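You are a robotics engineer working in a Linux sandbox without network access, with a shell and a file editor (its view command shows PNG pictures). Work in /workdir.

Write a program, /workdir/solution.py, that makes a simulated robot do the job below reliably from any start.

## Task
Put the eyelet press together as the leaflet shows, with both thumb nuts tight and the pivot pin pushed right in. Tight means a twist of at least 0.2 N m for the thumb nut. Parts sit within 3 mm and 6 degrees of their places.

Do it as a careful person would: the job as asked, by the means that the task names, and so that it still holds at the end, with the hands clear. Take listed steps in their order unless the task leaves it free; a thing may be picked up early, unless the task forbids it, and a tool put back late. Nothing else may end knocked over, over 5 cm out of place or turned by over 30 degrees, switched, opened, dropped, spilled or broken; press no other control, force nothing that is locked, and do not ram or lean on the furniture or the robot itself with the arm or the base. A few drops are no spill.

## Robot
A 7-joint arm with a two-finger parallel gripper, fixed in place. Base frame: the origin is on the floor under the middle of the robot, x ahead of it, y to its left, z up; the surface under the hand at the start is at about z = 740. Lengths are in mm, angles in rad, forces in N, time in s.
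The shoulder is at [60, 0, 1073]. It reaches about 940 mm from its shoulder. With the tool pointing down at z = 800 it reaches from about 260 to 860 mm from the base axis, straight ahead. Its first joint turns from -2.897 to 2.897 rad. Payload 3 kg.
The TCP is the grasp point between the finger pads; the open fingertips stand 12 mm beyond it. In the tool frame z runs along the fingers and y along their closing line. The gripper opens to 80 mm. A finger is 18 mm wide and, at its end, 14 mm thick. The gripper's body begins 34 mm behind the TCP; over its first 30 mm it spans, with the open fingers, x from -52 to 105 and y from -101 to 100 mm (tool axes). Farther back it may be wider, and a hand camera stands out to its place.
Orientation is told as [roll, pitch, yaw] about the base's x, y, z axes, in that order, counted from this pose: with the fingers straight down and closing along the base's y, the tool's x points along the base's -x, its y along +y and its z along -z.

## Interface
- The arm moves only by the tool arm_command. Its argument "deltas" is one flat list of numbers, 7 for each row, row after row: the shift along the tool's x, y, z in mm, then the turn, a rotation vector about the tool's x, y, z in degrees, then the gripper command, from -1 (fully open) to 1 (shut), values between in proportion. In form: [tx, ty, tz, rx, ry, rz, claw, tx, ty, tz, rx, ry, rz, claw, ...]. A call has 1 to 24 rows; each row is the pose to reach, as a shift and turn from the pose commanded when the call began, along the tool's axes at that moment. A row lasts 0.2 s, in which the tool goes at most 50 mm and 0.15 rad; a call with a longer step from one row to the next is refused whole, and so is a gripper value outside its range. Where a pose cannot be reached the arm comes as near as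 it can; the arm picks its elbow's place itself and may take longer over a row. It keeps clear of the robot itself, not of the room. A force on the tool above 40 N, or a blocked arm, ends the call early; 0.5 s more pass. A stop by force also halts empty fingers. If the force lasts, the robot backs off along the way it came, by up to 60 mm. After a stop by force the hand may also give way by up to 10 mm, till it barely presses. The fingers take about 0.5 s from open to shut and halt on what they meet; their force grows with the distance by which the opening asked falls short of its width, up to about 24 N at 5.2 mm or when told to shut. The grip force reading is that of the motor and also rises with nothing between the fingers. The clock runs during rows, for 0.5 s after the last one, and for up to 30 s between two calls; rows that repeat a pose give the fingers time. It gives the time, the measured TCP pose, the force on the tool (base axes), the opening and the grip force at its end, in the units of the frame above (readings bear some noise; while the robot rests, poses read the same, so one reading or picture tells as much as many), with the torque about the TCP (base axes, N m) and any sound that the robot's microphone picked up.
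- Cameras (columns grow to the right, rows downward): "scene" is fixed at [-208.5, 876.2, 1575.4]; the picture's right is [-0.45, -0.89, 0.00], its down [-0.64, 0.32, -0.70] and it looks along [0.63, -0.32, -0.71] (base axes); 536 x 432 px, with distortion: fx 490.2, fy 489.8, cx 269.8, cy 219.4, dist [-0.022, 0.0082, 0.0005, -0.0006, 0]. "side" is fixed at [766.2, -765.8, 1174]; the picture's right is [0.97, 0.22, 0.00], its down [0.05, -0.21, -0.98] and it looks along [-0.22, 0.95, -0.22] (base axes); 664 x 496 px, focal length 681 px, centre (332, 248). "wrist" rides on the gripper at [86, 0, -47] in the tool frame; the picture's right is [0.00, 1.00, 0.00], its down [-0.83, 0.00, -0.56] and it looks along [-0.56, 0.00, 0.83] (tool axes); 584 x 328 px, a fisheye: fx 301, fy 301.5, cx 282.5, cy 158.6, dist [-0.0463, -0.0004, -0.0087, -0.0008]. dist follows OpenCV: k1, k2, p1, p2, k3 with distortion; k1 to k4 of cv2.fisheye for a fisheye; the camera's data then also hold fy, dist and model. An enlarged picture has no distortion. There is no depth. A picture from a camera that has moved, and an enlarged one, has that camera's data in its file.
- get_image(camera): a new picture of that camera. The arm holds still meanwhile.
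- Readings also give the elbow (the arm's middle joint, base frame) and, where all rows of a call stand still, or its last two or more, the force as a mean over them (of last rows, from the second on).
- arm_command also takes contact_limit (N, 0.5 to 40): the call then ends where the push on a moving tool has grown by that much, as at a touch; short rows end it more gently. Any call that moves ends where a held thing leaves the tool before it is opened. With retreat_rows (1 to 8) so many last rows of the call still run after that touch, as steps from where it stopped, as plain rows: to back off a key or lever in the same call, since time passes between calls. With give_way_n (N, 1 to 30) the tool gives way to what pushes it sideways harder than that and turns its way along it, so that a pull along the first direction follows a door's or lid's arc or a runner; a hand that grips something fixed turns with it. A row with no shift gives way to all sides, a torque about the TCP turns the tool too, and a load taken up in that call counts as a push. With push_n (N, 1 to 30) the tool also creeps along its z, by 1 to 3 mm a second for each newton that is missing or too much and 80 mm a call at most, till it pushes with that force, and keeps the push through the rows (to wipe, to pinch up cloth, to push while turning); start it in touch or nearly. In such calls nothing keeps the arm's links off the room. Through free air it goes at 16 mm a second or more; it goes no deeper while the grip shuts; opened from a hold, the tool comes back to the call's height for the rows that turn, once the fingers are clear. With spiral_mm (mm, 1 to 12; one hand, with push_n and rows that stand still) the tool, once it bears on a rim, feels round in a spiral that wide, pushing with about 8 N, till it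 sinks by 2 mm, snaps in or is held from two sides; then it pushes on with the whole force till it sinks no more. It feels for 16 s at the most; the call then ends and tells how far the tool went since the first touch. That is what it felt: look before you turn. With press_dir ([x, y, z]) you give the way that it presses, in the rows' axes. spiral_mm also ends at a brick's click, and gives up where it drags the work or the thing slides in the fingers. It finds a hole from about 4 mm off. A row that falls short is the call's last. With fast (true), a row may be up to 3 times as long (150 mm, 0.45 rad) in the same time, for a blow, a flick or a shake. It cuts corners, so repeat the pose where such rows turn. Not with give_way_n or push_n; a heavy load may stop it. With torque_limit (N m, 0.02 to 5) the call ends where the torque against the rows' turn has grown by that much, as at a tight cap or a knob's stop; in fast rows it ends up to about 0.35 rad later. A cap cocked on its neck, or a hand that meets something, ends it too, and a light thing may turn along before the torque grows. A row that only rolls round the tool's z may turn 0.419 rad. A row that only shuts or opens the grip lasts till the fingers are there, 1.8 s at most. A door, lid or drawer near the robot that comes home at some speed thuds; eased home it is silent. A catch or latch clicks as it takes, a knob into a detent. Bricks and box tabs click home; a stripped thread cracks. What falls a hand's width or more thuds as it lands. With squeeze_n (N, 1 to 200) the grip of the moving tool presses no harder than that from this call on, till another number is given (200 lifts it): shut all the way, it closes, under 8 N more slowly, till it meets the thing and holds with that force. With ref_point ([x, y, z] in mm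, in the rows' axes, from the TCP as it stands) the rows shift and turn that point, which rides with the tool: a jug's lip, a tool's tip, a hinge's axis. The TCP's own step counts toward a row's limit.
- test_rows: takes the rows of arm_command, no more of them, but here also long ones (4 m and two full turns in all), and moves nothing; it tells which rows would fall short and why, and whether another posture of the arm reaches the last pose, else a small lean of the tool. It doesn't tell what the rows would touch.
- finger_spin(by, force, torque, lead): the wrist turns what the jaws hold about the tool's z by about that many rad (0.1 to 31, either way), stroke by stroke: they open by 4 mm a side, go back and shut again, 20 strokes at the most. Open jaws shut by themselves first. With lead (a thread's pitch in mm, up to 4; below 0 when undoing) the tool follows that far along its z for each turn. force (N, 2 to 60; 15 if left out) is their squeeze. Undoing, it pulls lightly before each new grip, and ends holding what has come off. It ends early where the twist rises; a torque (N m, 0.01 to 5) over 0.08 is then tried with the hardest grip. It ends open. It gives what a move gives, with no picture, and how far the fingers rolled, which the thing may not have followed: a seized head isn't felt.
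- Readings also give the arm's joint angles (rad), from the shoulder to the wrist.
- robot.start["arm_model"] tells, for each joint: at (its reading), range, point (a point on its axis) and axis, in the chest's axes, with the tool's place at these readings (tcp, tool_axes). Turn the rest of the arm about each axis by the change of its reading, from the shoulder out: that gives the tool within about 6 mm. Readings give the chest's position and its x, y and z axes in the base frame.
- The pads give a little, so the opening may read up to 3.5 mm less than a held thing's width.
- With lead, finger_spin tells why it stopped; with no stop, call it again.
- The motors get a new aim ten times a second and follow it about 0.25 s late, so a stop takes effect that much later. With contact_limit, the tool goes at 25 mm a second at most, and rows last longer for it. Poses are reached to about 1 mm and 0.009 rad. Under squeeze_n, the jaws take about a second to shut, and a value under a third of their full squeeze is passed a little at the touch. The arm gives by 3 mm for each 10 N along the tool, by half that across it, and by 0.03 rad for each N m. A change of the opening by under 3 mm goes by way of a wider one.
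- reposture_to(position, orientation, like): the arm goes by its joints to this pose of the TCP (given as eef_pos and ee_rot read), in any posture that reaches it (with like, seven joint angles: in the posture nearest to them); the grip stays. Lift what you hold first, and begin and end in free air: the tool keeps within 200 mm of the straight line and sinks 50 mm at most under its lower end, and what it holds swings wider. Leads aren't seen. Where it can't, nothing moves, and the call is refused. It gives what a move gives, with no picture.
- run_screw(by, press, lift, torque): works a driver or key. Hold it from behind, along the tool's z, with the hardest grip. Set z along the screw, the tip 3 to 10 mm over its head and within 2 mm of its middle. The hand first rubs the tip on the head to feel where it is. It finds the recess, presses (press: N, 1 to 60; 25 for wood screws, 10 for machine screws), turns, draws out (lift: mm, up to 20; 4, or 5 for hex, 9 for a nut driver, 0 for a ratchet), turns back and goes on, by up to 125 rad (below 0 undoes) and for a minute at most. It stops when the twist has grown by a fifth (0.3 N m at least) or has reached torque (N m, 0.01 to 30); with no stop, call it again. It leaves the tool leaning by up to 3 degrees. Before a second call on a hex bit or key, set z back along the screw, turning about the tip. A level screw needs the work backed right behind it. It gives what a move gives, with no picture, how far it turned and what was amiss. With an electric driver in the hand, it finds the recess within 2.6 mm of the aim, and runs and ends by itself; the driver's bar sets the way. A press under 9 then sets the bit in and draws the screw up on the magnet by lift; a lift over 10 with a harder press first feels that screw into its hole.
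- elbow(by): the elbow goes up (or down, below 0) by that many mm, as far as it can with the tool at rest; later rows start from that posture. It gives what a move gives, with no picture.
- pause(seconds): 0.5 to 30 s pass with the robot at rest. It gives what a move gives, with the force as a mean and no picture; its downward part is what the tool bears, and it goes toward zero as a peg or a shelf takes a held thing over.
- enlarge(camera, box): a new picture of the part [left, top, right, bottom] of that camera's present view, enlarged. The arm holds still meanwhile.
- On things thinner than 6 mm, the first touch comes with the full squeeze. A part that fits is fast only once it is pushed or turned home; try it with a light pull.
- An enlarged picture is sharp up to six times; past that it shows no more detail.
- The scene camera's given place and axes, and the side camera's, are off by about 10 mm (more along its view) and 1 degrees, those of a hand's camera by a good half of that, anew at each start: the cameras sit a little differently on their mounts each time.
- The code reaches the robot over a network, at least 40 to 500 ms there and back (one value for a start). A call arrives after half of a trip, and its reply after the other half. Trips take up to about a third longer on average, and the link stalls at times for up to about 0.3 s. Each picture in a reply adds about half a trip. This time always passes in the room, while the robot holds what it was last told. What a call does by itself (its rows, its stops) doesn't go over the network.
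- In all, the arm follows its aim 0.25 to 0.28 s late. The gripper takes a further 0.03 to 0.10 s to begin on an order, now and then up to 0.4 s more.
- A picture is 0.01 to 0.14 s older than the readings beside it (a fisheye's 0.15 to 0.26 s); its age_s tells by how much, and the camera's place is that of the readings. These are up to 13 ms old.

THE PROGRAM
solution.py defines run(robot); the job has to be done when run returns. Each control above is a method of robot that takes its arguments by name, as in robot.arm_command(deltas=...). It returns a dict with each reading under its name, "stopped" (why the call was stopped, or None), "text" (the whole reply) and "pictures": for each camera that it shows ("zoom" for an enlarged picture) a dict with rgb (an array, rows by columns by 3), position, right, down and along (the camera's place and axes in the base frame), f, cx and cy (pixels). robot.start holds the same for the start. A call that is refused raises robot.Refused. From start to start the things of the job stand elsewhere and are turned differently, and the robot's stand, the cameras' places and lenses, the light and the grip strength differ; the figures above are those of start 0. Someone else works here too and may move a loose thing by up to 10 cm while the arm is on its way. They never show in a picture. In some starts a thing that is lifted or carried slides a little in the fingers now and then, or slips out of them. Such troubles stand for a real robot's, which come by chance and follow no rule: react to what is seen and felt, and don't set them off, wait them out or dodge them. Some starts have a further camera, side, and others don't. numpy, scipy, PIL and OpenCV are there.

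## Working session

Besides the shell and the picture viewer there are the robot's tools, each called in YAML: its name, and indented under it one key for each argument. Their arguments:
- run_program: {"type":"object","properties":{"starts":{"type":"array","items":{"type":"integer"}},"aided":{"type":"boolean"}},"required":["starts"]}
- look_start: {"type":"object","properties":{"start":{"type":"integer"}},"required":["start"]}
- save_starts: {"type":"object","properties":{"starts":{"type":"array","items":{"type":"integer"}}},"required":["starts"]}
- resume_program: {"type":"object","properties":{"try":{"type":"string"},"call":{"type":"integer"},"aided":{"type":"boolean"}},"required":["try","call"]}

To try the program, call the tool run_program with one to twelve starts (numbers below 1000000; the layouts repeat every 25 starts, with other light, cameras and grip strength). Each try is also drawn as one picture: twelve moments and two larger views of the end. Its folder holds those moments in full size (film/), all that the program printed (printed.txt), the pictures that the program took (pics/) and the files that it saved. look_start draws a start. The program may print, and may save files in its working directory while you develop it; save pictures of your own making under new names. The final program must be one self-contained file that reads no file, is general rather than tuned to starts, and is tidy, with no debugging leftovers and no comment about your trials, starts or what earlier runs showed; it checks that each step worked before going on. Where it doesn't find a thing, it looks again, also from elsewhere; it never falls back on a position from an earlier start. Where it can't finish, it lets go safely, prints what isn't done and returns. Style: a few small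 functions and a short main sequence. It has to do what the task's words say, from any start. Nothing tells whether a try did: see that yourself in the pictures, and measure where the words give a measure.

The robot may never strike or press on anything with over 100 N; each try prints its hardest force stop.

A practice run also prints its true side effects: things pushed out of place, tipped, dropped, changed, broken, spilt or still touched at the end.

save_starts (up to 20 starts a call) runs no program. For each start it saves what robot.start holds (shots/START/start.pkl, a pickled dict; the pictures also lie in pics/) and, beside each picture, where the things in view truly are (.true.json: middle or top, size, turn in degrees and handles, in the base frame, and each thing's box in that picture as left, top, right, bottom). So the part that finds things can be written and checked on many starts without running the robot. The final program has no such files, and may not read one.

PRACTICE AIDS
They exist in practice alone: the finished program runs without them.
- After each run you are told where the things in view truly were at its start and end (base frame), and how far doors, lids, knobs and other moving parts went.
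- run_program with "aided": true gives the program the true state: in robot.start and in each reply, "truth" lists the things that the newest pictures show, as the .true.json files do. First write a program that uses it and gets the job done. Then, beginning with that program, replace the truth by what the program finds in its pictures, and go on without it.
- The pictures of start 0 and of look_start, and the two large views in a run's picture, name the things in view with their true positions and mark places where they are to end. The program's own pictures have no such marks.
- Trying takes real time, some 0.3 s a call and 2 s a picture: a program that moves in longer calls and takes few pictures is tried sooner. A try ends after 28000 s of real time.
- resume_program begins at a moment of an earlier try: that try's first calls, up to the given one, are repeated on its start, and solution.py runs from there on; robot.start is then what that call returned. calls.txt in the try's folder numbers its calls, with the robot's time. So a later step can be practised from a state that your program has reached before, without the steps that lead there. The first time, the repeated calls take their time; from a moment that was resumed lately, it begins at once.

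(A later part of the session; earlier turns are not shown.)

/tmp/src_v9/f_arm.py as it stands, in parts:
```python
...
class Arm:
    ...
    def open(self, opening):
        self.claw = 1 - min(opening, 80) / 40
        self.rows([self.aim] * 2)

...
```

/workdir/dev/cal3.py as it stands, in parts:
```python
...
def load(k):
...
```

run_program:
  starts: [124,125,126,127,128,129,130,131,132,133,134,135]
  aided: false

```text
start 124: the program ran to its end; ended at 1806 s after 873 calls; force stops 0; side effects: none; picture: runs/037_start124/film.png
truly, at the start (base frame, mm): press base middle [317.0, -414.0, 801.0], turned 146.0 degrees; lower die middle [495.0, -407.0, 754.0], turned 11.0 degrees; edge gauge middle [482.0, -233.0, 765.0], turned 111.0 degrees; column block middle [507.0, -550.0, 767.0], turned 47.0 degrees; press head middle [630.0, -293.0, 780.0], turned 72.0 degrees; return spring middle [440.0, -596.0, 751.0], turned -152.0 degrees; press ram middle [184.0, -563.0, 756.0], turned -155.0 degrees; press lever middle [308.0, -740.0, 809.0], turned -132.0 degrees; pivot pin middle [253.0, -692.0, 752.0], turned -132.0 degrees; thumb nut middle [219.0, -498.0, 748.0], turned 49.0 degrees; thumb nut middle [113.0, -594.0, 748.0], turned -143.0 degrees; narrow cream tray middle [276.0, -664.0, 762.0], turned -132.0 degrees
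truly, at the end (base frame, mm): press base middle [316.0, -414.0, 801.0], turned 146.0 degrees; lower die middle [371.0, -450.0, 775.0], turned -126.0 degrees; edge gauge middle [289.0, -396.0, 775.0], turned 146.0 degrees; column block middle [267.0, -381.0, 791.0], turned -34.0 degrees; press head middle [308.0, -409.0, 855.0], turned 146.0 degrees; return spring middle [369.0, -451.0, 856.0], turned -83.0 degrees; press ram middle [370.0, -451.0, 840.0], turned -95.0 degrees; press lever middle [345.0, -434.0, 929.0], turned 146.0 degrees; pivot pin middle [344.0, -426.0, 879.0], turned 145.0 degrees; thumb nut middle [290.0, -396.0, 853.0], turned -82.0 degrees; thumb nut middle [244.0, -366.0, 853.0], turned 127.0 degrees; narrow cream tray middle [276.0, -663.0, 762.0], turned -132.0 degrees; wide cream tray middle [633.0, -298.0, 746.0], turned -129.0 degrees
gauge: it is not in the fingers
gauge: it sits badly in the fingers
head: it is not in the fingers

start 125: the program ran to its end; ended at 1500 s after 720 calls; force stops 0; side effects: none; picture: runs/037_start125/film.png
truly, at the start (base frame, mm): press base middle [486.0, 501.0, 801.0], turned -45.0 degrees; lower die middle [851.0, 345.0, 754.0], turned -43.0 degrees; edge gauge middle [339.0, 482.0, 765.0], turned 119.0 degrees; column block middle [197.0, 582.0, 767.0], turned 142.0 degrees; press head middle [347.0, 690.0, 780.0], turned -169.0 degrees; return spring middle [610.0, 552.0, 751.0], turned 115.0 degrees; press ram middle [496.0, 371.0, 750.0], turned 86.0 degrees; press lever middle [747.0, 367.0, 809.0], turned -45.0 degrees; pivot pin middle [697.0, 314.0, 752.0], turned -45.0 degrees; thumb nut middle [565.0, 361.0, 752.0], turned 126.0 degrees; thumb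 nut middle [622.0, 291.0, 752.0], turned -129.0 degrees; wide cream tray middle [317.0, 692.0, 746.0], turned -45.0 degrees
truly, at the end (base frame, mm): press base middle [486.0, 500.0, 801.0], turned -45.0 degrees; lower die middle [440.0, 547.0, 775.0], turned 140.0 degrees; edge gauge middle [509.0, 477.0, 775.0], turned -45.0 degrees; column block middle [528.0, 458.0, 791.0], turned 134.0 degrees; press head middle [493.0, 493.0, 855.0], turned -46.0 degrees; return spring middle [441.0, 547.0, 856.0], turned 147.0 degrees; press ram middle [440.0, 547.0, 840.0], turned 179.0 degrees; press lever middle [461.0, 526.0, 929.0], turned -46.0 degrees; pivot pin middle [461.0, 517.0, 879.0], turned -46.0 degrees; thumb nut middle [508.0, 478.0, 853.0], turned 81.0 degrees; thumb nut middle [547.0, 438.0, 853.0], turned 146.0 degrees; wide cream tray middle [317.0, 692.0, 746.0], turned -45.0 degrees; narrow cream tray middle [670.0, 338.0, 762.0], turned -45.0 degrees; eyelet press leaflet middle [444.0, 932.0, 873.0], turned -46.0 degrees

start 126: the program ran to its end; ended at 1610 s after 776 calls; force stops 0; side effects: none; picture: runs/037_start126/film.png
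truly, at the start (base frame, mm): press base middle [557.0, 501.0, 801.0], turned -45.0 degrees; lower die middle [800.0, 289.0, 758.0], turned 148.0 degrees; edge gauge middle [229.0, 622.0, 765.0], turned 26.0 degrees; column block middle [678.0, 587.0, 767.0], turned -34.0 degrees; press head middle [359.0, 732.0, 780.0], turned -65.0 degrees; return spring middle [714.0, 346.0, 755.0], turned 2.0 degrees; press ram middle [438.0, 475.0, 749.0], turned 89.0 degrees; press lever middle [818.0, 367.0, 809.0], turned -45.0 degrees; pivot pin middle [768.0, 314.0, 752.0], turned -45.0 degrees; thumb nut middle [552.0, 146.0, 748.0], turned 126.0 degrees; thumb nut middle [731.0, 102.0, 748.0], turned 9.0 degrees
truly, at the end (base frame, mm): press base middle [557.0, 500.0, 801.0], turned -45.0 degrees; lower die middle [511.0, 547.0, 775.0], turned -71.0 degrees; edge gauge middle [580.0, 477.0, 775.0], turned -45.0 degrees; column block middle [599.0, 458.0, 791.0], turned -45.0 degrees; press head middle [563.0, 493.0, 855.0], turned -45.0 degrees; return spring middle [511.0, 546.0, 856.0], turned 161.0 degrees; press ram middle [511.0, 546.0, 840.0], turned 61.0 degrees; press lever middle [532.0, 525.0, 929.0], turned -45.0 degrees; pivot pin middle [531.0, 517.0, 879.0], turned -46.0 degrees; thumb nut middle [579.0, 478.0, 853.0], turned -142.0 degrees; thumb nut middle [618.0, 439.0, 853.0], turned -175.0 degrees; narrow cream tray middle [742.0, 337.0, 762.0], turned -45.0 degrees; wide cream tray middle [370.0, 710.0, 746.0], turned -42.0 degrees

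start 127: the program ran to its end; ended at 3236 s after 1385 calls; force stops 0; side effects: press ram on the floor; picture: runs/037_start127/film.png
truly, at the start (base frame, mm): press base middle [802.0, 16.0, 801.0], turned -167.0 degrees; lower die middle [652.0, -83.0, 758.0], turned 95.0 degrees; edge gauge middle [583.0, 408.0, 769.0], turned -120.0 degrees; column block middle [760.0, 374.0, 771.0], turned 65.0 degrees; press head middle [669.0, 359.0, 780.0], turned -97.0 degrees; return spring middle [847.0, -166.0, 751.0], turned -149.0 degrees; press ram middle [567.0, 128.0, 749.0], turned 67.0 degrees; press lever middle [738.0, -219.0, 809.0], turned -90.0 degrees; pivot pin middle [665.0, -221.0, 752.0], turned -90.0 degrees; thumb nut middle [530.0, -162.0, 748.0], turned -56.0 degrees; thumb nut middle [588.0, -340.0, 748.0], turned 22.0 degrees
truly, at the end (base frame, mm): press base middle [801.0, 16.0, 801.0], turned -167.0 degrees; lower die middle [865.0, 30.0, 775.0], turned -101.0 degrees; edge gauge middle [770.0, 8.0, 775.0], turned -167.0 degrees; column block middle [744.0, 2.0, 791.0], turned 13.0 degrees; press head middle [792.0, 13.0, 855.0], turned -167.0 degrees; return spring middle [865.0, 29.0, 856.0], turned -134.0 degrees; press ram middle [469.0, 153.0, 10.0], turned -141.0 degrees; press lever middle [738.0, -219.0, 809.0], turned -90.0 degrees; pivot pin middle [665.0, -221.0, 752.0], turned -90.0 degrees; thumb nut middle [771.0, 8.0, 853.0], turned 96.0 degrees; thumb nut middle [717.0, -4.0, 853.0], turned -165.0 degrees; narrow cream tray middle [663.0, -185.0, 762.0], turned -90.0 degrees; eyelet press leaflet middle [918.0, 380.0, 873.0], turned -90.0 degrees; wide cream tray middle [669.0, 359.0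, 746.0], turned -97.0 degrees
ram: it is not in the fingers
ram: there is no way to hold it
ram: it is no longer where it was
ram: it is not to be seen
ram: it is not to be seen
ram: it is not to be seen
ram: it is not to be seen
ram: there is no way to hold it
ram: there is no way to hold it
ram: there is no way to hold it
ram: it is no longer where it was
Not done: ram, lever, pin

start 128: the program ran to its end; ended at 1496 s after 668 calls; force stops 0; side effects: none; picture: runs/037_start128/film.png
truly, at the start (base frame, mm): press base middle [594.0, 50.0, 801.0], turned 97.0 degrees; lower die middle [531.0, -222.0, 754.0], turned -25.0 degrees; edge gauge middle [504.0, 373.0, 765.0], turned 10.0 degrees; column block middle [824.0, 35.0, 767.0], turned 14.0 degrees; press head middle [662.0, 323.0, 780.0], turned -91.0 degrees; return spring middle [611.0, -274.0, 755.0], turned 18.0 degrees; press ram middle [678.0, -9.0, 749.0], turned 133.0 degrees; press lever middle [741.0, -227.0, 809.0], turned -91.0 degrees; pivot pin middle [668.0, -228.0, 752.0], turned -91.0 degrees; thumb nut middle [613.0, -203.0, 752.0], turned 93.0 degrees; thumb nut middle [502.0, -346.0, 748.0], turned 103.0 degrees; narrow cream tray middle [667.0, -192.0, 762.0], turned -91.0 degrees; wide cream tray middle [662.0, 323.0, 746.0], turned -91.0 degrees
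truly, at the end (base frame, mm): press base middle [594.0, 51.0, 801.0], turned 97.0 degrees; lower die middle [601.0, -14.0, 775.0], turned -51.0 degrees; edge gauge middle [590.0, 84.0, 775.0], turned 96.0 degrees; column block middle [587.0, 110.0, 791.0], turned 97.0 degrees; press head middle [592.0, 61.0, 855.0], turned 96.0 degrees; return spring middle [601.0, -14.0, 856.0], turned 36.0 degrees; press ram middle [601.0, -14.0, 840.0], turned 163.0 degrees; press lever middle [598.0, 16.0, 929.0], turned 96.0 degrees; pivot pin middle [603.0, 22.0, 879.0], turned 96.0 degrees; thumb nut middle [590.0, 83.0, 853.0], turned 83.0 degrees; thumb nut middle [584.0, 137.0, 853.0], turned 48.0 degrees; narrow cream tray middle [666.0, -192.0, 762.0], turned -91.0 degrees; wide cream tray middle [662.0, 323.0, 746.0], turned -91.0 degrees

start 129: the program ran to its end; ended at 1483 s after 653 calls; force stops 0; side effects: none; picture: runs/037_start129/film.png
truly, at the start (base frame, mm): press base middle [648.0, 10.0, 801.0], turned -90.0 degrees; lower die middle [509.0, -317.0, 754.0], turned -147.0 degrees; edge gauge middle [529.0, 186.0, 767.0], turned -147.0 degrees; column block middle [517.0, 7.0, 767.0], turned -78.0 degrees; press head middle [650.0, 279.0, 780.0], turned -81.0 degrees; return spring middle [763.0, 85.0, 751.0], turned -7.0 degrees; press ram middle [655.0, -391.0, 749.0], turned 54.0 degrees; press lever middle [738.0, -270.0, 809.0], turned -90.0 degrees; pivot pin middle [665.0, -271.0, 752.0], turned -90.0 degrees; thumb nut middle [634.0, -208.0, 752.0], turned -8.0 degrees; thumb nut middle [469.0, -368.0, 748.0], turned -56.0 degrees; narrow cream tray middle [663.0, -235.0, 762.0], turned -90.0 degrees;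 wide cream tray middle [650.0, 279.0, 746.0], turned -81.0 degrees
truly, at the end (base frame, mm): press base middle [648.0, 10.0, 801.0], turned -90.0 degrees; lower die middle [648.0, 75.0, 775.0], turned 169.0 degrees; edge gauge middle [648.0, -23.0, 775.0], turned -90.0 degrees; column block middle [647.0, -50.0, 791.0], turned 90.0 degrees; press head middle [648.0, 0.0, 855.0], turned -91.0 degrees; return spring middle [649.0, 75.0, 856.0], turned 39.0 degrees; press ram middle [649.0, 75.0, 840.0], turned 24.0 degrees; press lever middle [649.0, 46.0, 929.0], turned -91.0 degrees; pivot pin middle [642.0, 40.0, 879.0], turned -91.0 degrees; thumb nut middle [648.0, -22.0, 853.0], turned 161.0 degrees; thumb nut middle [647.0, -77.0, 853.0], turned 31.0 degrees; wide cream tray middle [650.0, 279.0, 746.0], turned -81.0 degrees; narrow cream tray middle [663.0, -235.0, 762.0], turned -90.0 degrees; eyelet press leaflet middle [925.0, 313.0, 873.0], turned -90.0 degrees

start 130: the program ran to its end; ended at 1394 s after 679 calls; force stops 0; side effects: none; picture: runs/037_start130/film.png
truly, at the start (base frame, mm): press base middle [561.0, 576.0, 801.0], turned -150.0 degrees; lower die middle [720.0, 328.0, 758.0], turned -105.0 degrees; edge gauge middle [218.0, 603.0, 766.0], turned 150.0 degrees; column block middle [332.0, 775.0, 771.0], turned -65.0 degrees; press head middle [267.0, 753.0, 780.0], turned -51.0 degrees; return spring middle [438.0, 422.0, 751.0], turned -76.0 degrees; press ram middle [465.0, 322.0, 749.0], turned -66.0 degrees; press lever middle [712.0, 402.0, 809.0], turned -45.0 degrees; pivot pin middle [662.0, 349.0, 752.0], turned -45.0 degrees; thumb nut middle [540.0, 245.0, 748.0], turned 157.0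 degrees; thumb nut middle [655.0, 293.0, 752.0], turned -43.0 degrees; narrow cream tray middle [635.0, 373.0, 762.0], turned -45.0 degrees
truly, at the end (base frame, mm): press base middle [561.0, 575.0, 801.0], turned -150.0 degrees; lower die middle [617.0, 609.0, 775.0], turned 159.0 degrees; edge gauge middle [533.0, 559.0, 775.0], turned -150.0 degrees; column block middle [510.0, 546.0, 791.0], turned 30.0 degrees; press head middle [553.0, 570.0, 855.0], turned -150.0 degrees; return spring middle [618.0, 607.0, 856.0], turned 78.0 degrees; press ram middle [618.0, 607.0, 840.0], turned 111.0 degrees; press lever middle [592.0, 593.0, 929.0], turned -150.0 degrees; pivot pin middle [584.0, 595.0, 879.0], turned -147.0 degrees; thumb nut middle [533.0, 560.0, 853.0], turned 166.0 degrees; thumb nut middle [486.0, 532.0, 853.0], turned -130.0 degrees; narrow cream tray middle [636.0, 373.0, 762.0], turned -45.0 degrees; eyelet press leaflet middle [416.0, 953.0, 873.0], turned -45.0 degrees

start 131: the program ran to its end; ended at 1443 s after 689 calls; force stops 0; side effects: none; picture: runs/037_start131/film.png
truly, at the start (base frame, mm): press base middle [472.0, 452.0, 801.0], turned -129.0 degrees; lower die middle [399.0, 547.0, 754.0], turned -90.0 degrees; edge gauge middle [193.0, 593.0, 765.0], turned 62.0 degrees; column block middle [566.0, 660.0, 767.0], turned 28.0 degrees; press head middle [290.0, 719.0, 780.0], turned -42.0 degrees; return spring middle [587.0, 203.0, 751.0], turned -161.0 degrees; press ram middle [876.0, 273.0, 749.0], turned -52.0 degrees; press lever middle [747.0, 367.0, 809.0], turned -45.0 degrees; pivot pin middle [697.0, 314.0, 752.0], turned -45.0 degrees; thumb nut middle [493.0, 276.0,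 748.0], turned 46.0 degrees; thumb nut middle [609.0, 272.0, 752.0], turned -8.0 degrees
truly, at the end (base frame, mm): press base middle [472.0, 452.0, 801.0], turned -129.0 degrees; lower die middle [513.0, 503.0, 775.0], turned 31.0 degrees; edge gauge middle [451.0, 427.0, 775.0], turned -129.0 degrees; column block middle [435.0, 406.0, 791.0], turned -129.0 degrees; press head middle [466.0, 444.0, 855.0], turned -129.0 degrees; return spring middle [513.0, 502.0, 856.0], turned -129.0 degrees; press ram middle [513.0, 502.0, 840.0], turned -81.0 degrees; press lever middle [495.0, 479.0, 929.0], turned -129.0 degrees; pivot pin middle [486.0, 479.0, 879.0], turned -130.0 degrees; thumb nut middle [452.0, 427.0, 853.0], turned -50.0 degrees; thumb nut middle [418.0, 384.0, 853.0], turned 32.0 degrees; narrow cream tray middle [670.0, 338.0, 762.0], turned -45.0 degrees; wide cream tray middle [290.0, 719.0, 746.0], turned -42.0 degrees

start 132: the program ran to its end; ended at 1324 s after 653 calls; force stops 0; side effects: none; picture: runs/037_start132/film.png
truly, at the start (base frame, mm): press base middle [608.0, 108.0, 801.0], turned 71.0 degrees; lower die middle [655.0, -53.0, 758.0], turned 80.0 degrees; edge gauge middle [528.0, 463.0, 766.0], turned 122.0 degrees; column block middle [748.0, 192.0, 767.0], turned 68.0 degrees; press head middle [713.0, 369.0, 780.0], turned -111.0 degrees; return spring middle [746.0, -13.0, 751.0], turned 130.0 degrees; press ram middle [679.0, -258.0, 754.0], turned -150.0 degrees; press lever middle [738.0, -169.0, 809.0], turned -90.0 degrees; pivot pin middle [665.0, -171.0, 752.0], turned -90.0 degrees; thumb nut middle [506.0, -100.0, 748.0], turned -123.0 degrees; thumb nut middle [617.0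, -212.0, 752.0], turned -114.0 degrees
truly, at the end (base frame, mm): press base middle [607.0, 108.0, 801.0], turned 71.0 degrees; lower die middle [586.0, 46.0, 775.0], turned -110.0 degrees; edge gauge middle [618.0, 139.0, 775.0], turned 71.0 degrees; column block middle [626.0, 164.0, 791.0], turned 71.0 degrees; press head middle [610.0, 117.0, 855.0], turned 71.0 degrees; return spring middle [587.0, 47.0, 856.0], turned 65.0 degrees; press ram middle [586.0, 46.0, 840.0], turned 116.0 degrees; press lever middle [596.0, 74.0, 929.0], turned 71.0 degrees; pivot pin middle [604.0, 78.0, 879.0], turned 71.0 degrees; thumb nut middle [617.0, 138.0, 853.0], turned 158.0 degrees; thumb nut middle [635.0, 190.0, 853.0], turned -126.0 degrees; narrow cream tray middle [663.0, -135.0, 762.0], turned -90.0 degrees; wide cream tray middle [663.0, 365.0, 746.0], turned -90.0 degrees

start 133: the program ran to its end; ended at 1501 s after 730 calls; force stops 0; side effects: none; picture: runs/037_start133/film.png
truly, at the start (base frame, mm): press base middle [591.0, 110.0, 801.0], turned -168.0 degrees; lower die middle [528.0, -218.0, 754.0], turned -87.0 degrees; edge gauge middle [741.0, 315.0, 765.0], turned 68.0 degrees; column block middle [510.0, 322.0, 767.0], turned 91.0 degrees; press head middle [663.0, 315.0, 780.0], turned -90.0 degrees; return spring middle [631.0, -42.0, 751.0], turned 55.0 degrees; press ram middle [919.0, 28.0, 749.0], turned 154.0 degrees; press lever middle [738.0, -219.0, 809.0], turned -90.0 degrees; pivot pin middle [665.0, -221.0, 752.0], turned -90.0 degrees; thumb nut middle [584.0, -226.0, 752.0], turned 153.0 degrees; thumb nut middle [638.0, -348.0, 748.0], turned -139.0 degrees; narrow cream tray middle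 [663.0, -185.0, 762.0], turned -90.0 degrees
truly, at the end (base frame, mm): press base middle [591.0, 109.0, 801.0], turned -168.0 degrees; lower die middle [655.0, 122.0, 775.0], turned -47.0 degrees; edge gauge middle [559.0, 103.0, 775.0], turned -168.0 degrees; column block middle [533.0, 97.0, 791.0], turned -168.0 degrees; press head middle [581.0, 108.0, 855.0], turned -169.0 degrees; return spring middle [654.0, 122.0, 856.0], turned 131.0 degrees; press ram middle [654.0, 122.0, 840.0], turned -51.0 degrees; press lever middle [626.0, 116.0, 929.0], turned -168.0 degrees; pivot pin middle [619.0, 122.0, 879.0], turned -170.0 degrees; thumb nut middle [560.0, 103.0, 853.0], turned -31.0 degrees; thumb nut middle [506.0, 92.0, 853.0], turned 85.0 degrees; wide cream tray middle [663.0, 315.0, 746.0], turned -90.0 degrees; eyelet press leaflet middle [920.0, 395.0, 873.0], turned -90.0 degrees
gauge: it is not in the fingers

start 134: the program ran to its end; ended at 1387 s after 690 calls; force stops 0; side effects: none; picture: runs/037_start134/film.png
truly, at the start (base frame, mm): press base middle [663.0, -34.0, 801.0], turned -173.0 degrees; lower die middle [790.0, -319.0, 754.0], turned -150.0 degrees; edge gauge middle [532.0, 138.0, 766.0], turned 73.0 degrees; column block middle [747.0, 168.0, 771.0], turned -114.0 degrees; press head middle [663.0, 165.0, 780.0], turned -90.0 degrees; return spring middle [512.0, -168.0, 751.0], turned 101.0 degrees; press ram middle [651.0, -316.0, 753.0], turned 90.0 degrees; press lever middle [738.0, -369.0, 809.0], turned -90.0 degrees; pivot pin middle [665.0, -371.0, 752.0], turned -90.0 degrees; thumb nut middle [529.0, -294.0, 748.0], turned 148.0 degrees; thumb nut middle [600.0, -331.0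, 752.0], turned -78.0 degrees
truly, at the end (base frame, mm): press base middle [663.0, -35.0, 801.0], turned -173.0 degrees; lower die middle [728.0, -27.0, 775.0], turned 85.0 degrees; edge gauge middle [631.0, -39.0, 775.0], turned -173.0 degrees; column block middle [604.0, -42.0, 791.0], turned -173.0 degrees; press head middle [653.0, -36.0, 855.0], turned -173.0 degrees; return spring middle [727.0, -27.0, 856.0], turned 151.0 degrees; press ram middle [727.0, -27.0, 840.0], turned -108.0 degrees; press lever middle [698.0, -31.0, 929.0], turned -174.0 degrees; pivot pin middle [692.0, -25.0, 879.0], turned -174.0 degrees; thumb nut middle [631.0, -39.0, 853.0], turned -75.0 degrees; thumb nut middle [577.0, -45.0, 853.0], turned -15.0 degrees; wide cream tray middle [663.0, 165.0, 746.0], turned -90.0 degrees; eyelet press leaflet middle [918.0, 267.0, 873.0], turned -91.0 degrees

start 135: the program ran to its end; ended at 1457 s after 661 calls; force stops 0; side effects: none; picture: runs/037_start135/film.png
truly, at the start (base frame, mm): press base middle [638.0, -96.0, 801.0], turned -84.0 degrees; lower die middle [588.0, -235.0, 758.0], turned -94.0 degrees; edge gauge middle [559.0, 287.0, 769.0], turned 78.0 degrees; column block middle [506.0, -22.0, 767.0], turned 165.0 degrees; press head middle [662.0, 213.0, 780.0], turned -96.0 degrees; return spring middle [588.0, -382.0, 755.0], turned 55.0 degrees; press ram middle [819.0, -168.0, 749.0], turned -101.0 degrees; press lever middle [738.0, -369.0, 809.0], turned -90.0 degrees; pivot pin middle [665.0, -371.0, 752.0], turned -90.0 degrees; thumb nut middle [506.0, -335.0, 748.0], turned -38.0 degrees; thumb nut middle [478.0, -445.0, 748.0], turned -7.0 degrees
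truly, at the end (base frame, mm): press base middle [638.0, -95.0, 801.0], turned -84.0 degrees; lower die middle [632.0, -30.0, 775.0], turned 29.0 degrees; edge gauge middle [642.0, -127.0, 775.0], turned -84.0 degrees; column block middle [644.0, -154.0, 791.0], turned -84.0 degrees; press head middle [640.0, -105.0, 855.0], turned -85.0 degrees; return spring middle [633.0, -30.0, 856.0], turned -166.0 degrees; press ram middle [633.0, -30.0, 840.0], turned -25.0 degrees; press lever middle [635.0, -60.0, 929.0], turned -85.0 degrees; pivot pin middle [630.0, -66.0, 879.0], turned -85.0 degrees; thumb nut middle [641.0, -127.0, 853.0], turned 78.0 degrees; thumb nut middle [647.0, -181.0, 853.0], turned 77.0 degrees; narrow cream tray middle [663.0, -335.0, 762.0], turned -90.0 degrees; wide cream tray middle [662.0, 213.0, 746.0], turned -96.0 degrees
```

View /workdir/runs/037_start127/film.png

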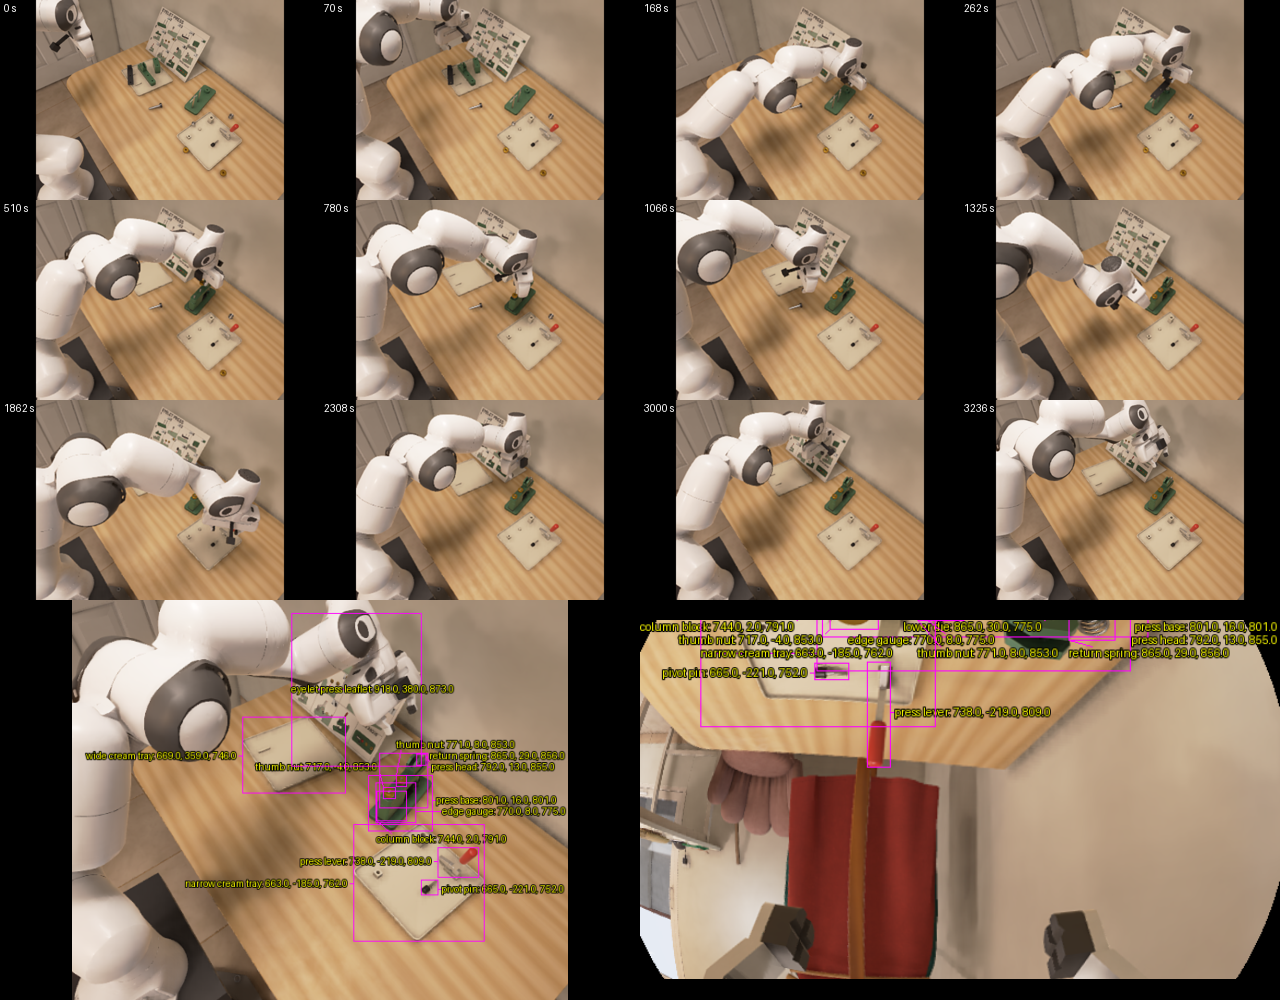

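```bash
cd /workdir; ls runs/037_start127 runs/037_start127/film; ls runs/037_start127/pics | grep png | tr '\n' ' ' | cut -c1-6000; cat runs/037_start127/printed.txt
```

```text
runs/037_start127:
calls.txt
film
film.png
pics
printed.txt
solution.py

runs/037_start127/film:
00_0s.png
01_70s.png
02_168s.png
03_262s.png
04_510s.png
05_780s.png
06_1066s.png
07_1325s.png
08_1862s.png
09_2308s.png
10_3000s.png
11_3236s.png
000_scene.png 000_side.png 000_wrist.png 005_zoom.png 008_zoom.png 012_zoom.png 015_zoom.png 019_zoom.png 023_zoom.png 027_zoom.png 030_zoom.png 034_zoom.png 035_zoom.png 036_zoom.png 040_zoom.png 044_zoom.png 048_zoom.png 055_zoom.png 060_zoom.png 065_zoom.png 070_zoom.png 076_zoom.png 091_zoom.png 092_zoom.png 098_zoom.png 1000_zoom.png 1004_zoom.png 1008_zoom.png 1012_zoom.png 1016_zoom.png 1020_zoom.png 1025_zoom.png 1028_zoom.png 1031_zoom.png 1034_zoom.png 1037_zoom.png 1041_zoom.png 1045_zoom.png 1049_zoom.png 1053_zoom.png 1057_zoom.png 1061_zoom.png 1065_zoom.png 1069_zoom.png 1073_zoom.png 1077_zoom.png 1081_zoom.png 1086_zoom.png 1089_zoom.png 1092_zoom.png 1096_zoom.png 1100_zoom.png 1104_zoom.png 1108_zoom.png 1112_zoom.png 1116_zoom.png 1119_zoom.png 1122_zoom.png 1125_zoom.png 1128_zoom.png 1131_zoom.png 1136_zoom.png 1140_zoom.png 1144_zoom.png 1148_zoom.png 114_zoom.png 1152_zoom.png 1156_zoom.png 1159_zoom.png 1162_zoom.png 1165_zoom.png 1168_zoom.png 1171_zoom.png 1175_zoom.png 1179_zoom.png 1183_zoom.png 1187_zoom.png 1191_zoom.png 1195_zoom.png 119_zoom.png 1200_zoom.png 1204_zoom.png 1209_zoom.png 1213_zoom.png 1217_zoom.png 1220_zoom.png 1223_zoom.png 1227_zoom.png 1231_zoom.png 1235_zoom.png 1239_zoom.png 1243_zoom.png 1247_zoom.png 124_zoom.png 1252_zoom.png 1255_zoom.png 1258_zoom.png 1261_zoom.png 1264_zoom.png 1267_zoom.png 1271_zoom.png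 1275_zoom.png 1279_zoom.png 127_zoom.png 1283_zoom.png 1287_zoom.png 1291_zoom.png 1295_zoom.png 1299_zoom.png 1304_zoom.png 1308_zoom.png 1312_zoom.png 1315_zoom.png 1319_zoom.png 131_zoom.png 1323_zoom.png 1327_zoom.png 1331_zoom.png 1335_zoom.png 1339_zoom.png 1344_zoom.png 1349_zoom.png 1352_zoom.png 1355_zoom.png 1358_zoom.png 1361_zoom.png 1365_zoom.png 1369_zoom.png 1373_zoom.png 1377_zoom.png 1381_zoom.png 1385_zoom.png 1388_zoom.png 1391_zoom.png 1394_zoom.png 1397_zoom.png 1400_zoom.png 1404_zoom.png 1408_zoom.png 1412_zoom.png 1416_zoom.png 1420_zoom.png 1423_zoom.png 1426_zoom.png 1429_zoom.png 1432_zoom.png 1437_zoom.png 1441_zoom.png 1445_zoom.png 1449_zoom.png 144_zoom.png 1453_zoom.png 1458_zoom.png 145_zoom.png 148_zoom.png 149_zoom.png 167_zoom.png 170_zoom.png 173_zoom.png 177_zoom.png 180_zoom.png 190_zoom.png 191_zoom.png 195_zoom.png 196_zoom.png 214_zoom.png 217_zoom.png 221_zoom.png 224_zoom.png 227_zoom.png 240_zoom.png 241_zoom.png 245_zoom.png 258_zoom.png 261_zoom.png 265_zoom.png 269_zoom.png 274_zoom.png 285_zoom.png 286_zoom.png 290_zoom.png 301_zoom.png 305_zoom.png 308_zoom.png 393_zoom.png 396_zoom.png 399_zoom.png 403_zoom.png 408_zoom.png 418_zoom.png 419_zoom.png 422_zoom.png 438_zoom.png 441_zoom.png 444_zoom.png 527_zoom.png 530_zoom.png 534_zoom.png 538_zoom.png 543_zoom.png 556_zoom.png 557_zoom.png 560_zoom.png 562_zoom.png 573_zoom.png 576_zoom.png 580_zoom.png 584_zoom.png 590_zoom.png 597_zoom.png 603_zoom.png 607_zoom.png 611_zoom.png 614_zoom.png 619_zoom.png 623_zoom.png 627_zoom.png 631_zoom.png 635_zoom.png 639_zoom.png 643_zoom.png 646_zoom.png 649_zoom.png 652_zoom.png 655_zoom.png 659_zoom.png 663_zoom.png 668_zoom.png 672_zoom.png 676_zoom.png 680_zoom.png 684_zoom.png 688_zoom.png 693_zoom.png 696_zoom.png 700_zoom.png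 704_zoom.png 708_zoom.png 712_zoom.png 715_zoom.png 718_zoom.png 721_zoom.png 724_zoom.png 728_zoom.png 732_zoom.png 736_zoom.png 740_zoom.png 744_zoom.png 749_zoom.png 752_zoom.png 755_zoom.png 758_zoom.png 761_zoom.png 765_zoom.png 769_zoom.png 773_zoom.png 777_zoom.png 781_zoom.png 785_zoom.png 791_zoom.png 796_zoom.png 799_zoom.png 802_zoom.png 805_zoom.png 809_zoom.png 813_zoom.png 817_zoom.png 821_zoom.png 826_zoom.png 829_zoom.png 832_zoom.png 835_zoom.png 838_zoom.png 841_zoom.png 845_zoom.png 849_zoom.png 853_zoom.png 857_zoom.png 861_zoom.png 866_zoom.png 870_zoom.png 874_zoom.png 878_zoom.png 881_zoom.png 884_zoom.png 887_zoom.png 890_zoom.png 893_zoom.png 897_zoom.png 901_zoom.png 906_zoom.png 911_zoom.png 916_zoom.png 920_zoom.png 924_zoom.png 927_zoom.png 930_zoom.png 933_zoom.png 936_zoom.png 939_zoom.png 943_zoom.png 947_zoom.png 952_zoom.png 956_zoom.png 960_zoom.png 964_zoom.png 968_zoom.png 972_zoom.png 976_zoom.png 979_zoom.png 982_zoom.png 985_zoom.png 988_zoom.png 992_zoom.png 996_zoom.png 
ram: it is not in the fingers
ram: there is no way to hold it
ram: it is no longer where it was
ram: it is not to be seen
ram: it is not to be seen
ram: it is not to be seen
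ram: it is not to be seen
ram: there is no way to hold it
ram: there is no way to hold it
ram: there is no way to hold it
ram: it is no longer where it was
Not done: ram, lever, pin
```

```bash
cd /workdir && cat src/g_plan.py src/i_route.py
```

```text
# ---------------------------------------------------------------- choosing grasps

def by_the_ends(low, high):
    """Pinches along the axis of a round part, for when it has rolled against something."""
    return [(shift(x, 0, (low + high) / 2) @ turn(X, 90), high - low, 8 + abs(x) / 2) for x in (0, -4, 4)]


# Where the middle of the pads may go on each part (they close along y), the width there, and the extra cost.
PINCHES = {
    "die": [(shift(z=z), 20, 0) for z in (19, 24)] + by_the_ends(0, 29),
    "gauge": [(shift(x, 0, 4), 34, abs(x) / 40) for x in range(-56, 57, 14)]
             + [(shift(-67.3, 0, 20), 28, 1.5), (shift(-67.3, 0, 24) @ turn(Z, 90), 7.6, 5)],
    "column": [(shift(x, 0, 47), 34, abs(x) / 10) for x in range(-36, 37, 12)]
              + [(shift(x, y, 27.5) @ turn(X, 90), 55, 4) for x in (-34, 34) for y in (-8, 8)],
    "head": [(shift(x, 0, 17), 34, abs(x + 7) / 5) for x in range(-7, 29, 7)]
            + [(shift(x, 0, z), 26, abs(x + 7) / 7) for x in (-24, -31) for z in (42, 56)]
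            + [(shift(-36.5, 0, 48) @ turn(Z, 90), 40, 5)],
    "nut 1": [(shift(z=12), 26, 0)] + by_the_ends(0, 16.3),
    "nut 2": [(shift(z=12), 26, 0)] + by_the_ends(0, 16.3),
    "spring": [(shift(z=z), 23.3, 0) for z in (12, 15)] + by_the_ends(0, 21.3),
    "ram": [(shift(z=z), 26, 0) for z in (7, 10, 13)] + [(shift(z=z), 12, abs(z + 16) / 12 + 1) for z in (-16, -32, -48)]
           + by_the_ends(-64.9, 10.9),
    "lever": [(HANDLE @ shift(z=85) @ turn(Z, a), 20.9, abs(a) / 90) for a in range(-60, 91, 30)]
             + [(shift(6, 0, 45) @ turn(Y, 11.5) @ turn(Z, 90), 13.5, 6)],
    "pin": [(shift(z=z), 16, 0) for z in (8, 11, 14)] + [(shift(z=-15), 6, 8)] + by_the_ends(-30, 16.1),
}
GAP, NARROW_GAP = 6.0, 2.0
# Sideways and upward margins (mm), with what it costs to come nearer than that.
FINGER_MARGINS = ((1, 1, np.inf), (3, 1, 3), (5, 1, 1), (8, 2.5, 0.6))
BODY_MARGINS = ((2, 2, np.inf), (5, 5, 3), (10, 10, 1), (20, 20, 0.3))
ARM_MARGINS = ((50, 60, np.inf), (75, 85, 1))
PART_MARGINS = ((8, -1, np.inf), (25, -1, 1))


def spins(name, step=15):
    """The turns that leave a part looking the same."""
    return np.array([turn(Z, a) for a in range(0, 360, step if name in ROUND else 180 if name == "column" else 360)])


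def levelled(name, T):
    """A round part that lies, turned about its own axis till its y is level."""
    if name not in ROUND or abs(T[2, 2]) > 0.99:
        return T
    y = unit(np.cross(Z, T[:3, 2]))
    return pose(np.c_[np.cross(y, T[:3, 2]), y, T[:3, 2]], T[:3, 3])


def skin(shape, spacing):
    """Points on the edges and just under the faces of a shape."""
    low, high = shape.middle - shape.half, shape.middle + shape.half
    grid = np.stack(np.meshgrid(*(np.arange(b - 0.5, a, -spacing) for a, b in zip(low, high))), -1).reshape(-1, 3)
    depth = shape.distance(grid)
    return np.r_[shape.corners, shape.points, grid[(depth < 0) & (depth > -spacing)]]


@cache
def hand_points(width, opening):
    """Points on the fingers, as they go from this width to this opening, and on the rest of the hand."""
    body = skin(hand_shape(width), 8)
    return np.concatenate([skin(hand_shape(min(w, 80), False), 4) for w in (width, opening)]), body[body[:, 2] < -33]


@cache
def grasps(name):
    """The tool poses in the part's frame at which it can be held, with their widths, depths and costs."""
    shape, found = SHAPES[name], []
    pad = np.array([(x, 0, z) for x in np.arange(-8.5, 9) for z in np.arange(-5.5, 12) if abs(x) + z < 18])
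    for frame, width, cost in PINCHES[name]:
        hand = hand_shape(width + 2 * GAP)
        for lean, flip, back in product(range(0, 360, 10), (0,) if name in ROUND else (0, 180), range(3, 14, 2)):
            G = frame @ turn(Y, lean) @ turn(Z, flip) @ DOWN @ shift(z=-back)
            patch = pad[shape.distance(apply(G, pad + (width / 2 - 0.6) * Y)) < 0]
            room = hand.distance(apply(inv(G), shape.points[::3])).min()
            if len(patch) > (10 if cost >= 8 else 20) and room > 2.5:
                depth, blind = 12 - patch[:, 2].min(), ramp(shape.distance(apply(G, MOUNT[None, :3, 3]))[0], 29, 14)
                price = cost + 12 / norm(patch.std(0)) + 1.5 * ramp(depth, 16, 6) + 2 * (room < 4.5) + 12 * blind
                found.append((G, width, depth, price))
    return tuple(map(np.array, zip(*found)))


class Relief:
    """The heights of the things around a place, one for each square millimetre."""

    def __init__(self, things, table, around, half=420):
        self.corner, self.heights = np.round(around[:2]) - half, np.full((2 * half, 2 * half), table, np.float32)
        for shape, T in things:
            for solid in shape.solids:
                corners = apply(T, solid.corners)[:, :2] - self.corner
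                low, high = np.clip([corners.min(0), corners.max(0) + 2], 0, 2 * half).astype(int)
                part = np.s_[low[0]:high[0], low[1]:high[1]]
                top = solid.top(np.moveaxis(np.mgrid[part], 0, -1) + self.corner, T)
                self.heights[part] = np.maximum(self.heights[part], top)

    def crowding(self, points, margins):
        """The cost of each row of points coming down this near to the things."""
        cells = np.clip(points[..., :2] - (self.corner - 0.5).astype(np.float32), 0, len(self.heights) - 1).astype(np.int32)
        cells, cost = cells[..., 0] * len(self.heights) + cells[..., 1], np.zeros(len(points))
        for aside, above, price in margins:
            disc = cv2.getStructuringElement(cv2.MORPH_ELLIPSE if aside < 15 else cv2.MORPH_RECT, (2 * aside + 1,) * 2)
            cost[(points[..., 2] - cv2.dilate(self.heights, disc).ravel()[cells]).min(1) < above] += price
        return cost


def posture_costs(arm, q):
    """The cost of coming near a joint's end, of a stretched arm or wrist, and of an elbow swung aside."""
    spare = np.minimum(q - arm.limits[0], arm.limits[1] - q).min(1)
    cost = ramp(spare, 0.5, 0) + ramp(q[:, 3], 1.0, 0.6) + 2 * ramp(q[:, 5], 0.4, 0) + 20 * np.abs(q[:, 2] * np.sin(q[:, 1]))
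    return np.nan_to_num(cost, nan=np.inf)


def stance_costs(arm, relief, tools, widths, gap):
    """What it costs to bring the hand down to each of these poses: for crowding and for the arm's posture."""
    cost = np.zeros(len(tools))
    for width in set(widths):
        for points, margins in zip(hand_points(width, width + 2 * gap), (FINGER_MARGINS, BODY_MARGINS)):
            left = np.flatnonzero((widths == width) & np.isfinite(cost))
            for i in (left[k:k + 1000] for k in range(0, len(left), 1000)):
                T = tools[i].astype(np.float32)
                cost[i] += relief.crowding(np.float32(points) @ T[:, :3, :3].transpose(0, 2, 1) + T[:, None, :3, 3], margins)
    i = np.flatnonzero(np.isfinite(cost))
    if len(i):
        q, raised = arm.postures(tools[i]), tools[i]
        raised[:, :3, 3] += np.maximum(relief.heights.min() + 220 - raised[:, 2, 3:], 0) * (Z - raised[:, :3, 3] * (X + Y) / 2500)
        cost[i] += np.maximum(posture_costs(arm, q), posture_costs(arm, arm.postures(raised, np.nan_to_num(q))))
        cost[i] += relief.crowding(arm.forearm(np.nan_to_num(q)), ARM_MARGINS)
    return cost


def holding_costs(bench, relief, tools, widths, most_lean=62, most_roll=22, gap=GAP):
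    """The cost of each tool pose in a table that has a row for each width; what was tried before costs more."""
    lean, roll = np.degrees(np.arccos(np.clip(-tools[..., 2, 2], -1, 1))), np.degrees(np.abs(tools[..., 2, 1]))
    i = np.nonzero((lean < most_lean) & (roll < most_roll))
    stale = sum(2.5 * ramp(norm((tools[i] - T) * (1, 1, 1, 0.01), axis=(1, 2)), 0.6, 0.15) for T in bench.tried)
    cost = np.full(lean.shape, np.inf)
    cost[i] = (lean[i] / 35) ** 2 + stance_costs(bench.arm, relief, tools[i], widths[i[0]], gap) + stale
    return cost

# ---------------------------------------------------------------- planning the next move

Seat = namedtuple("Seat", "on pose length slack")
Move = namedtuple("Move", "part start grasp width slant gap goal to_seat")

# In the leaflet's order: what each part goes on, its pose there, how far it slides in along its own z,
# and how far short of that pose the hand may end.
SEATS = {
    "die": Seat("base", shift(BOSS, 0, 21.4), 12.4, 5),
    "gauge": Seat("base", shift(32.5, 0, 18), STUD_TOP - 18, 4),
    "column": Seat("base", shift(59, 0, 24), STUD_TOP - 24, 9),
    "head": Seat("base", shift(9, 0, 79), STUD_TOP - 79, 4),
    "nut 1": Seat("base", shift(STUDS[0], 0, 104.8), STUD_TOP - 104.8, 12),
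    "nut 2": Seat("base", shift(STUDS[1], 0, 104.8), STUD_TOP - 104.8, 12),
    "spring": Seat("head", shift(-74.5, 0, 25.8), 4.2, 2),
    "ram": Seat("head", shift(-74.5, 0, 47.6), 65, 2.5),
    "lever": Seat("head", shift(PIVOT[0], 0, 47), 25, 2),
    "pin": Seat("head", shift(PIVOT[0], -13, PIVOT[1]) @ turn(X, 90), 30, 1.2),
}
REGRASP = 5.0
SLANTS = [(0, 0)] + [(side * roll, side * yaw) for roll, yaw in ((10, 0), (20, 0), (30, 0), (0, 20), (0, 35)) for side in (-1, 1)]


def seat(bench, name):
    return bench.poses[SEATS[name].on] @ SEATS[name].pose


def slanted(tools, roll, yaw):
    """The tool turned askew about the middle of its pads; the part lines up as the fingers shut."""
    tools = tools @ shift(z=3) @ turn(X, roll)
    tools[..., :3, :3] = turn(Z, yaw)[:3, :3] @ tools[..., :3, :3]
    return tools @ shift(z=-3)


def ways_to_take(bench, name, *without):
    """For each grasp, the cost of picking the part up and its pose; and the slant and finger gap that suit the place."""
    G, widths, depths, cost = grasps(name)
    T, ways = bench.poses[name], []
    places, relief = T @ spins(name, 15 if abs(T[2, 2]) > 0.9 else 5), bench.relief(T, name, *without)
    for (roll, yaw), gap in [(slant, GAP) for slant in SLANTS] + [((0, 0), NARROW_GAP)]:
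        if not (roll and name in ROUND):
            skew, tools = abs(roll + yaw), slanted(places @ G[:, None], roll, yaw)
            taking = holding_costs(bench, relief, tools, widths + skew / 2.5, 62, 32, gap)
            taking[(depths < widths / 2 * np.tan(np.radians(abs(roll))) + 2) | (widths + skew / 2.5 > 76)] = np.inf
            taking += skew / 5 + (GAP - gap) / 2
            ways.append((cost + taking.min(1), places[taking.argmin(1)], (roll, yaw), gap + skew / 5))
        if ways[0][0].min() < 10:
            break
    return min(ways, key=lambda way: way[0].min())


def ways_to_seat(bench, name):
    """For each grasp, the cost of sliding the part into its seat, and its turn there."""
    G, widths, _, _ = grasps(name)
    relief, lean = bench.relief(seat(bench, name), name), 3 if "nut" in name else 92
    cost = sum(holding_costs(bench, relief, seat(bench, name) @ shift(z=back) @ spins(name) @ G[:, None], widths, lean, 90)
               for back in (6 * (name == "column"), SEATS[name].length + 8)) / 2
    line_of_sight = unit(np.array([apply(g, bench.mount[:3, 3]) for g in G]) - SHAPES[name].middle)
    return cost.min(1) + 4 * ramp(line_of_sight[:, 2], 0.8, 0.95) * (name in ROUND), spins(name)[cost.argmin(1)]


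@cache
def tipped(name, way_up, fingers):
    """A resting pose, tipped to bring fingers that point this way more upright, but only so far that it falls back."""
    rest = rests(name)[way_up]
    pointing = rest[:3, :3] @ fingers
    axis, wish = unit(np.cross(pointing, -Z)), int(np.clip(angle(pointing, -Z) - 33, 0, 45) / 5)
    poses = [grounded(name, turn(axis, 5 * k) @ rest) for k in range(wish + 3)]
    rising = np.cumprod(np.diff([apply(T, SHAPES[name].centroid)[2] for T in poses[1:]]) > 0).sum()
    return poses[max(rising - 1, 0)]


def ways_to_rest(bench, name, G, widths, ways_up, may_tip):
    """For each grasp, and each way to rest at a free spot: the cost of holding the part there, and its pose."""
    spots = np.array([spot @ turn(Z, heading(spot[:, 3]) + yaw) for spot in bench.free_spots() for yaw in range(0, 360, 45)])
    relief = Relief(bench.things(name), bench.table, spots[:, :3, 3].mean(0), 700)
    costs, places = [], []
    for k in ways_up:
        rest = rests(name)[k]
        local = np.array([[(tipped(name, k, tuple((S @ g)[:3, 2].round(2))) if may_tip else rest) @ S
                           for S in spins(name, 180)] for g in G])
        cost = holding_costs(bench, relief, spots[:, None] @ (local @ G[:, None])[:, None], widths)
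        cost += relief.crowding(np.array([apply(spot @ rest, SHAPES[name].points) for spot in spots]), PART_MARGINS)[:, None]
        costs.append(cost.min(2) + 1.5 * k ** 2)
        places.append(spots @ local[np.arange(len(G))[:, None], cost.argmin(2)])
    return np.concatenate(costs, 1), np.concatenate(places, 1)


def plan(bench, name):
    """The next move: the part into its seat, or to where it can be held better, or a neighbour out of its way."""
    ways = {name: ways_to_take(bench, name)}
    gain = {other: ways_to_take(bench, name, other)[0].min() + 7 for other, T in bench.poses.items()
            if ways[name][0].min() > 13 and other in SEATS and other not in bench.built + [name]
            and norm(T[:3, 3] - bench.poses[name][:3, 3]) < 200}
    part = min({name: ways[name][0].min(), **gain}.items(), key=lambda item: item[1])[0]
    G, widths, _, cost = grasps(part)
    taking, starts, slant, gap = ways.get(part) or ways_to_take(bench, part)
    seating, goals = ways_to_seat(bench, name) if part == name else (np.full(len(G), np.inf), None)
    giving, to_seat = seating + 3 * REGRASP * any(slant), True
    if (taking + giving).min() > 9 + REGRASP:
        fallen = angle(rests(part)[0][2, :3], levelled(part, bench.poses[part])[2, :3]) > 40
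        putting, places = retaking, _ = ways_to_rest(bench, part, G, widths, [0], False)
        if fallen or (taking + putting.min(1)).min() == np.inf:
            (putting, places), (retaking, _) = (ways_to_rest(bench, part, G, widths, range(len(RESTS[part])), may_tip)
                                                for may_tip in (True, False))
        rest_of_way = seating
        for _ in range(3):
            via = putting + REGRASP + ((cost + rest_of_way)[:, None] + retaking).min(0) if part == name else putting
            rest_of_way = np.minimum(seating, via.min(1))
        if (taking + via.min(1)).min() < (taking + giving).min():
            giving, goals, to_seat = via.min(1), places[np.arange(len(G)), via.argmin(1)], False
    k = np.argmin(taking + giving)
    note("plan", part, "seat" if to_seat else "table", "cost", cost[k], taking[k] - cost[k], giving[k], "slant", slant, gap, widths[k], "at", G[k][:3, 3], "z", G[k][:3, 2], "x", G[k][:3, 0])  #dbg
    if taking[k] + giving[k] == np.inf:
        raise Trouble("there is no way to hold it")
    return Move(part, starts[k], G[k], widths[k], slant, gap, goals[k], to_seat)
```

```bash
cd /workdir && awk '$2>1040 && $2<1150' runs/037_start127/calls.txt | cut -c1-200; python - <<'EOF'
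import cv2,numpy as np,json
ims=[]
for n in (580,584,590,597,603,607,611,614):
    im=cv2.resize(cv2.imread(f'/workdir/runs/037_start127/pics/{n}_zoom.png'),(330,330));cv2.putText(im,str(n),(5,20),0,.7,(0,0,255),2);ims.append(im)
    j=json.load(open(f'/workdir/runs/037_start127/pics/{n}_zoom.json'));print(n,j['position'],j['along'])
cv2.imwrite('/workdir/m.png',np.vstack([np.hstack(ims[:4]),np.hstack(ims[4:])]))
EOF
```

```text
525 1040.1 s reposture_to
526 1041.3 s arm_command
527 1041.5 s enlarge
528 1042.7 s arm_command
529 1046.2 s reposture_to
530 1047.5 s arm_command
531 1047.6 s enlarge
532 1063.9 s arm_command
533 1065.5 s reposture_to
534 1071.0 s arm_command
535 1072.1 s arm_command
536 1072.4 s enlarge
537 1073.8 s arm_command
538 1077.5 s arm_command
539 1078.5 s arm_command
540 1081.8 s arm_command
541 1083.3 s arm_command
542 1086.1 s arm_command
543 1086.3 s enlarge
544 1088.9 s arm_command
545 1090.5 s reposture_to
546 1092.2 s arm_command
547 1094.4 s reposture_to
548 1095.7 s arm_command
549 1095.9 s enlarge
550 1097.1 s arm_command
551 1100.7 s reposture_to
552 1102.0 s arm_command
553 1102.1 s enlarge
554 1108.5 s arm_command
555 1112.2 s reposture_to
556 1113.5 s arm_command
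557 1113.7 s enlarge
558 1118.0 s reposture_to
559 1119.0 s arm_command
560 1119.3 s enlarge
561 1124.7 s reposture_to
562 1127.0 s reposture_to
563 1128.2 s arm_command
564 1128.4 s enlarge
565 1133.5 s arm_command
566 1138.1 s reposture_to
567 1139.3 s arm_command
568 1139.5 s enlarge
569 1146.5 s arm_command
580 [538.3, 9.7, 978.2] [0.1428, 0.4662, -0.873]
584 [478.7, 212.2, 978.2] [0.3303, -0.3548, -0.8747]
590 [531.7, 141.6, 896.4] [0.3281, -0.1311, -0.9355]
597 [532.4, 141.5, 861.9] [0.329, -0.1316, -0.9351]
603 [280.9, 330.6, 978.3] [0.4458, -0.1968, -0.8732]
607 [415.5, 167.8, 978.4] [-0.0519, 0.4864, -0.8723]
611 [227.9, 354.0, 1083.1] [0.4488, -0.1966, -0.8717]
614 [421.9, 110.9, 1082.9] [-0.0524, 0.4867, -0.872]
```

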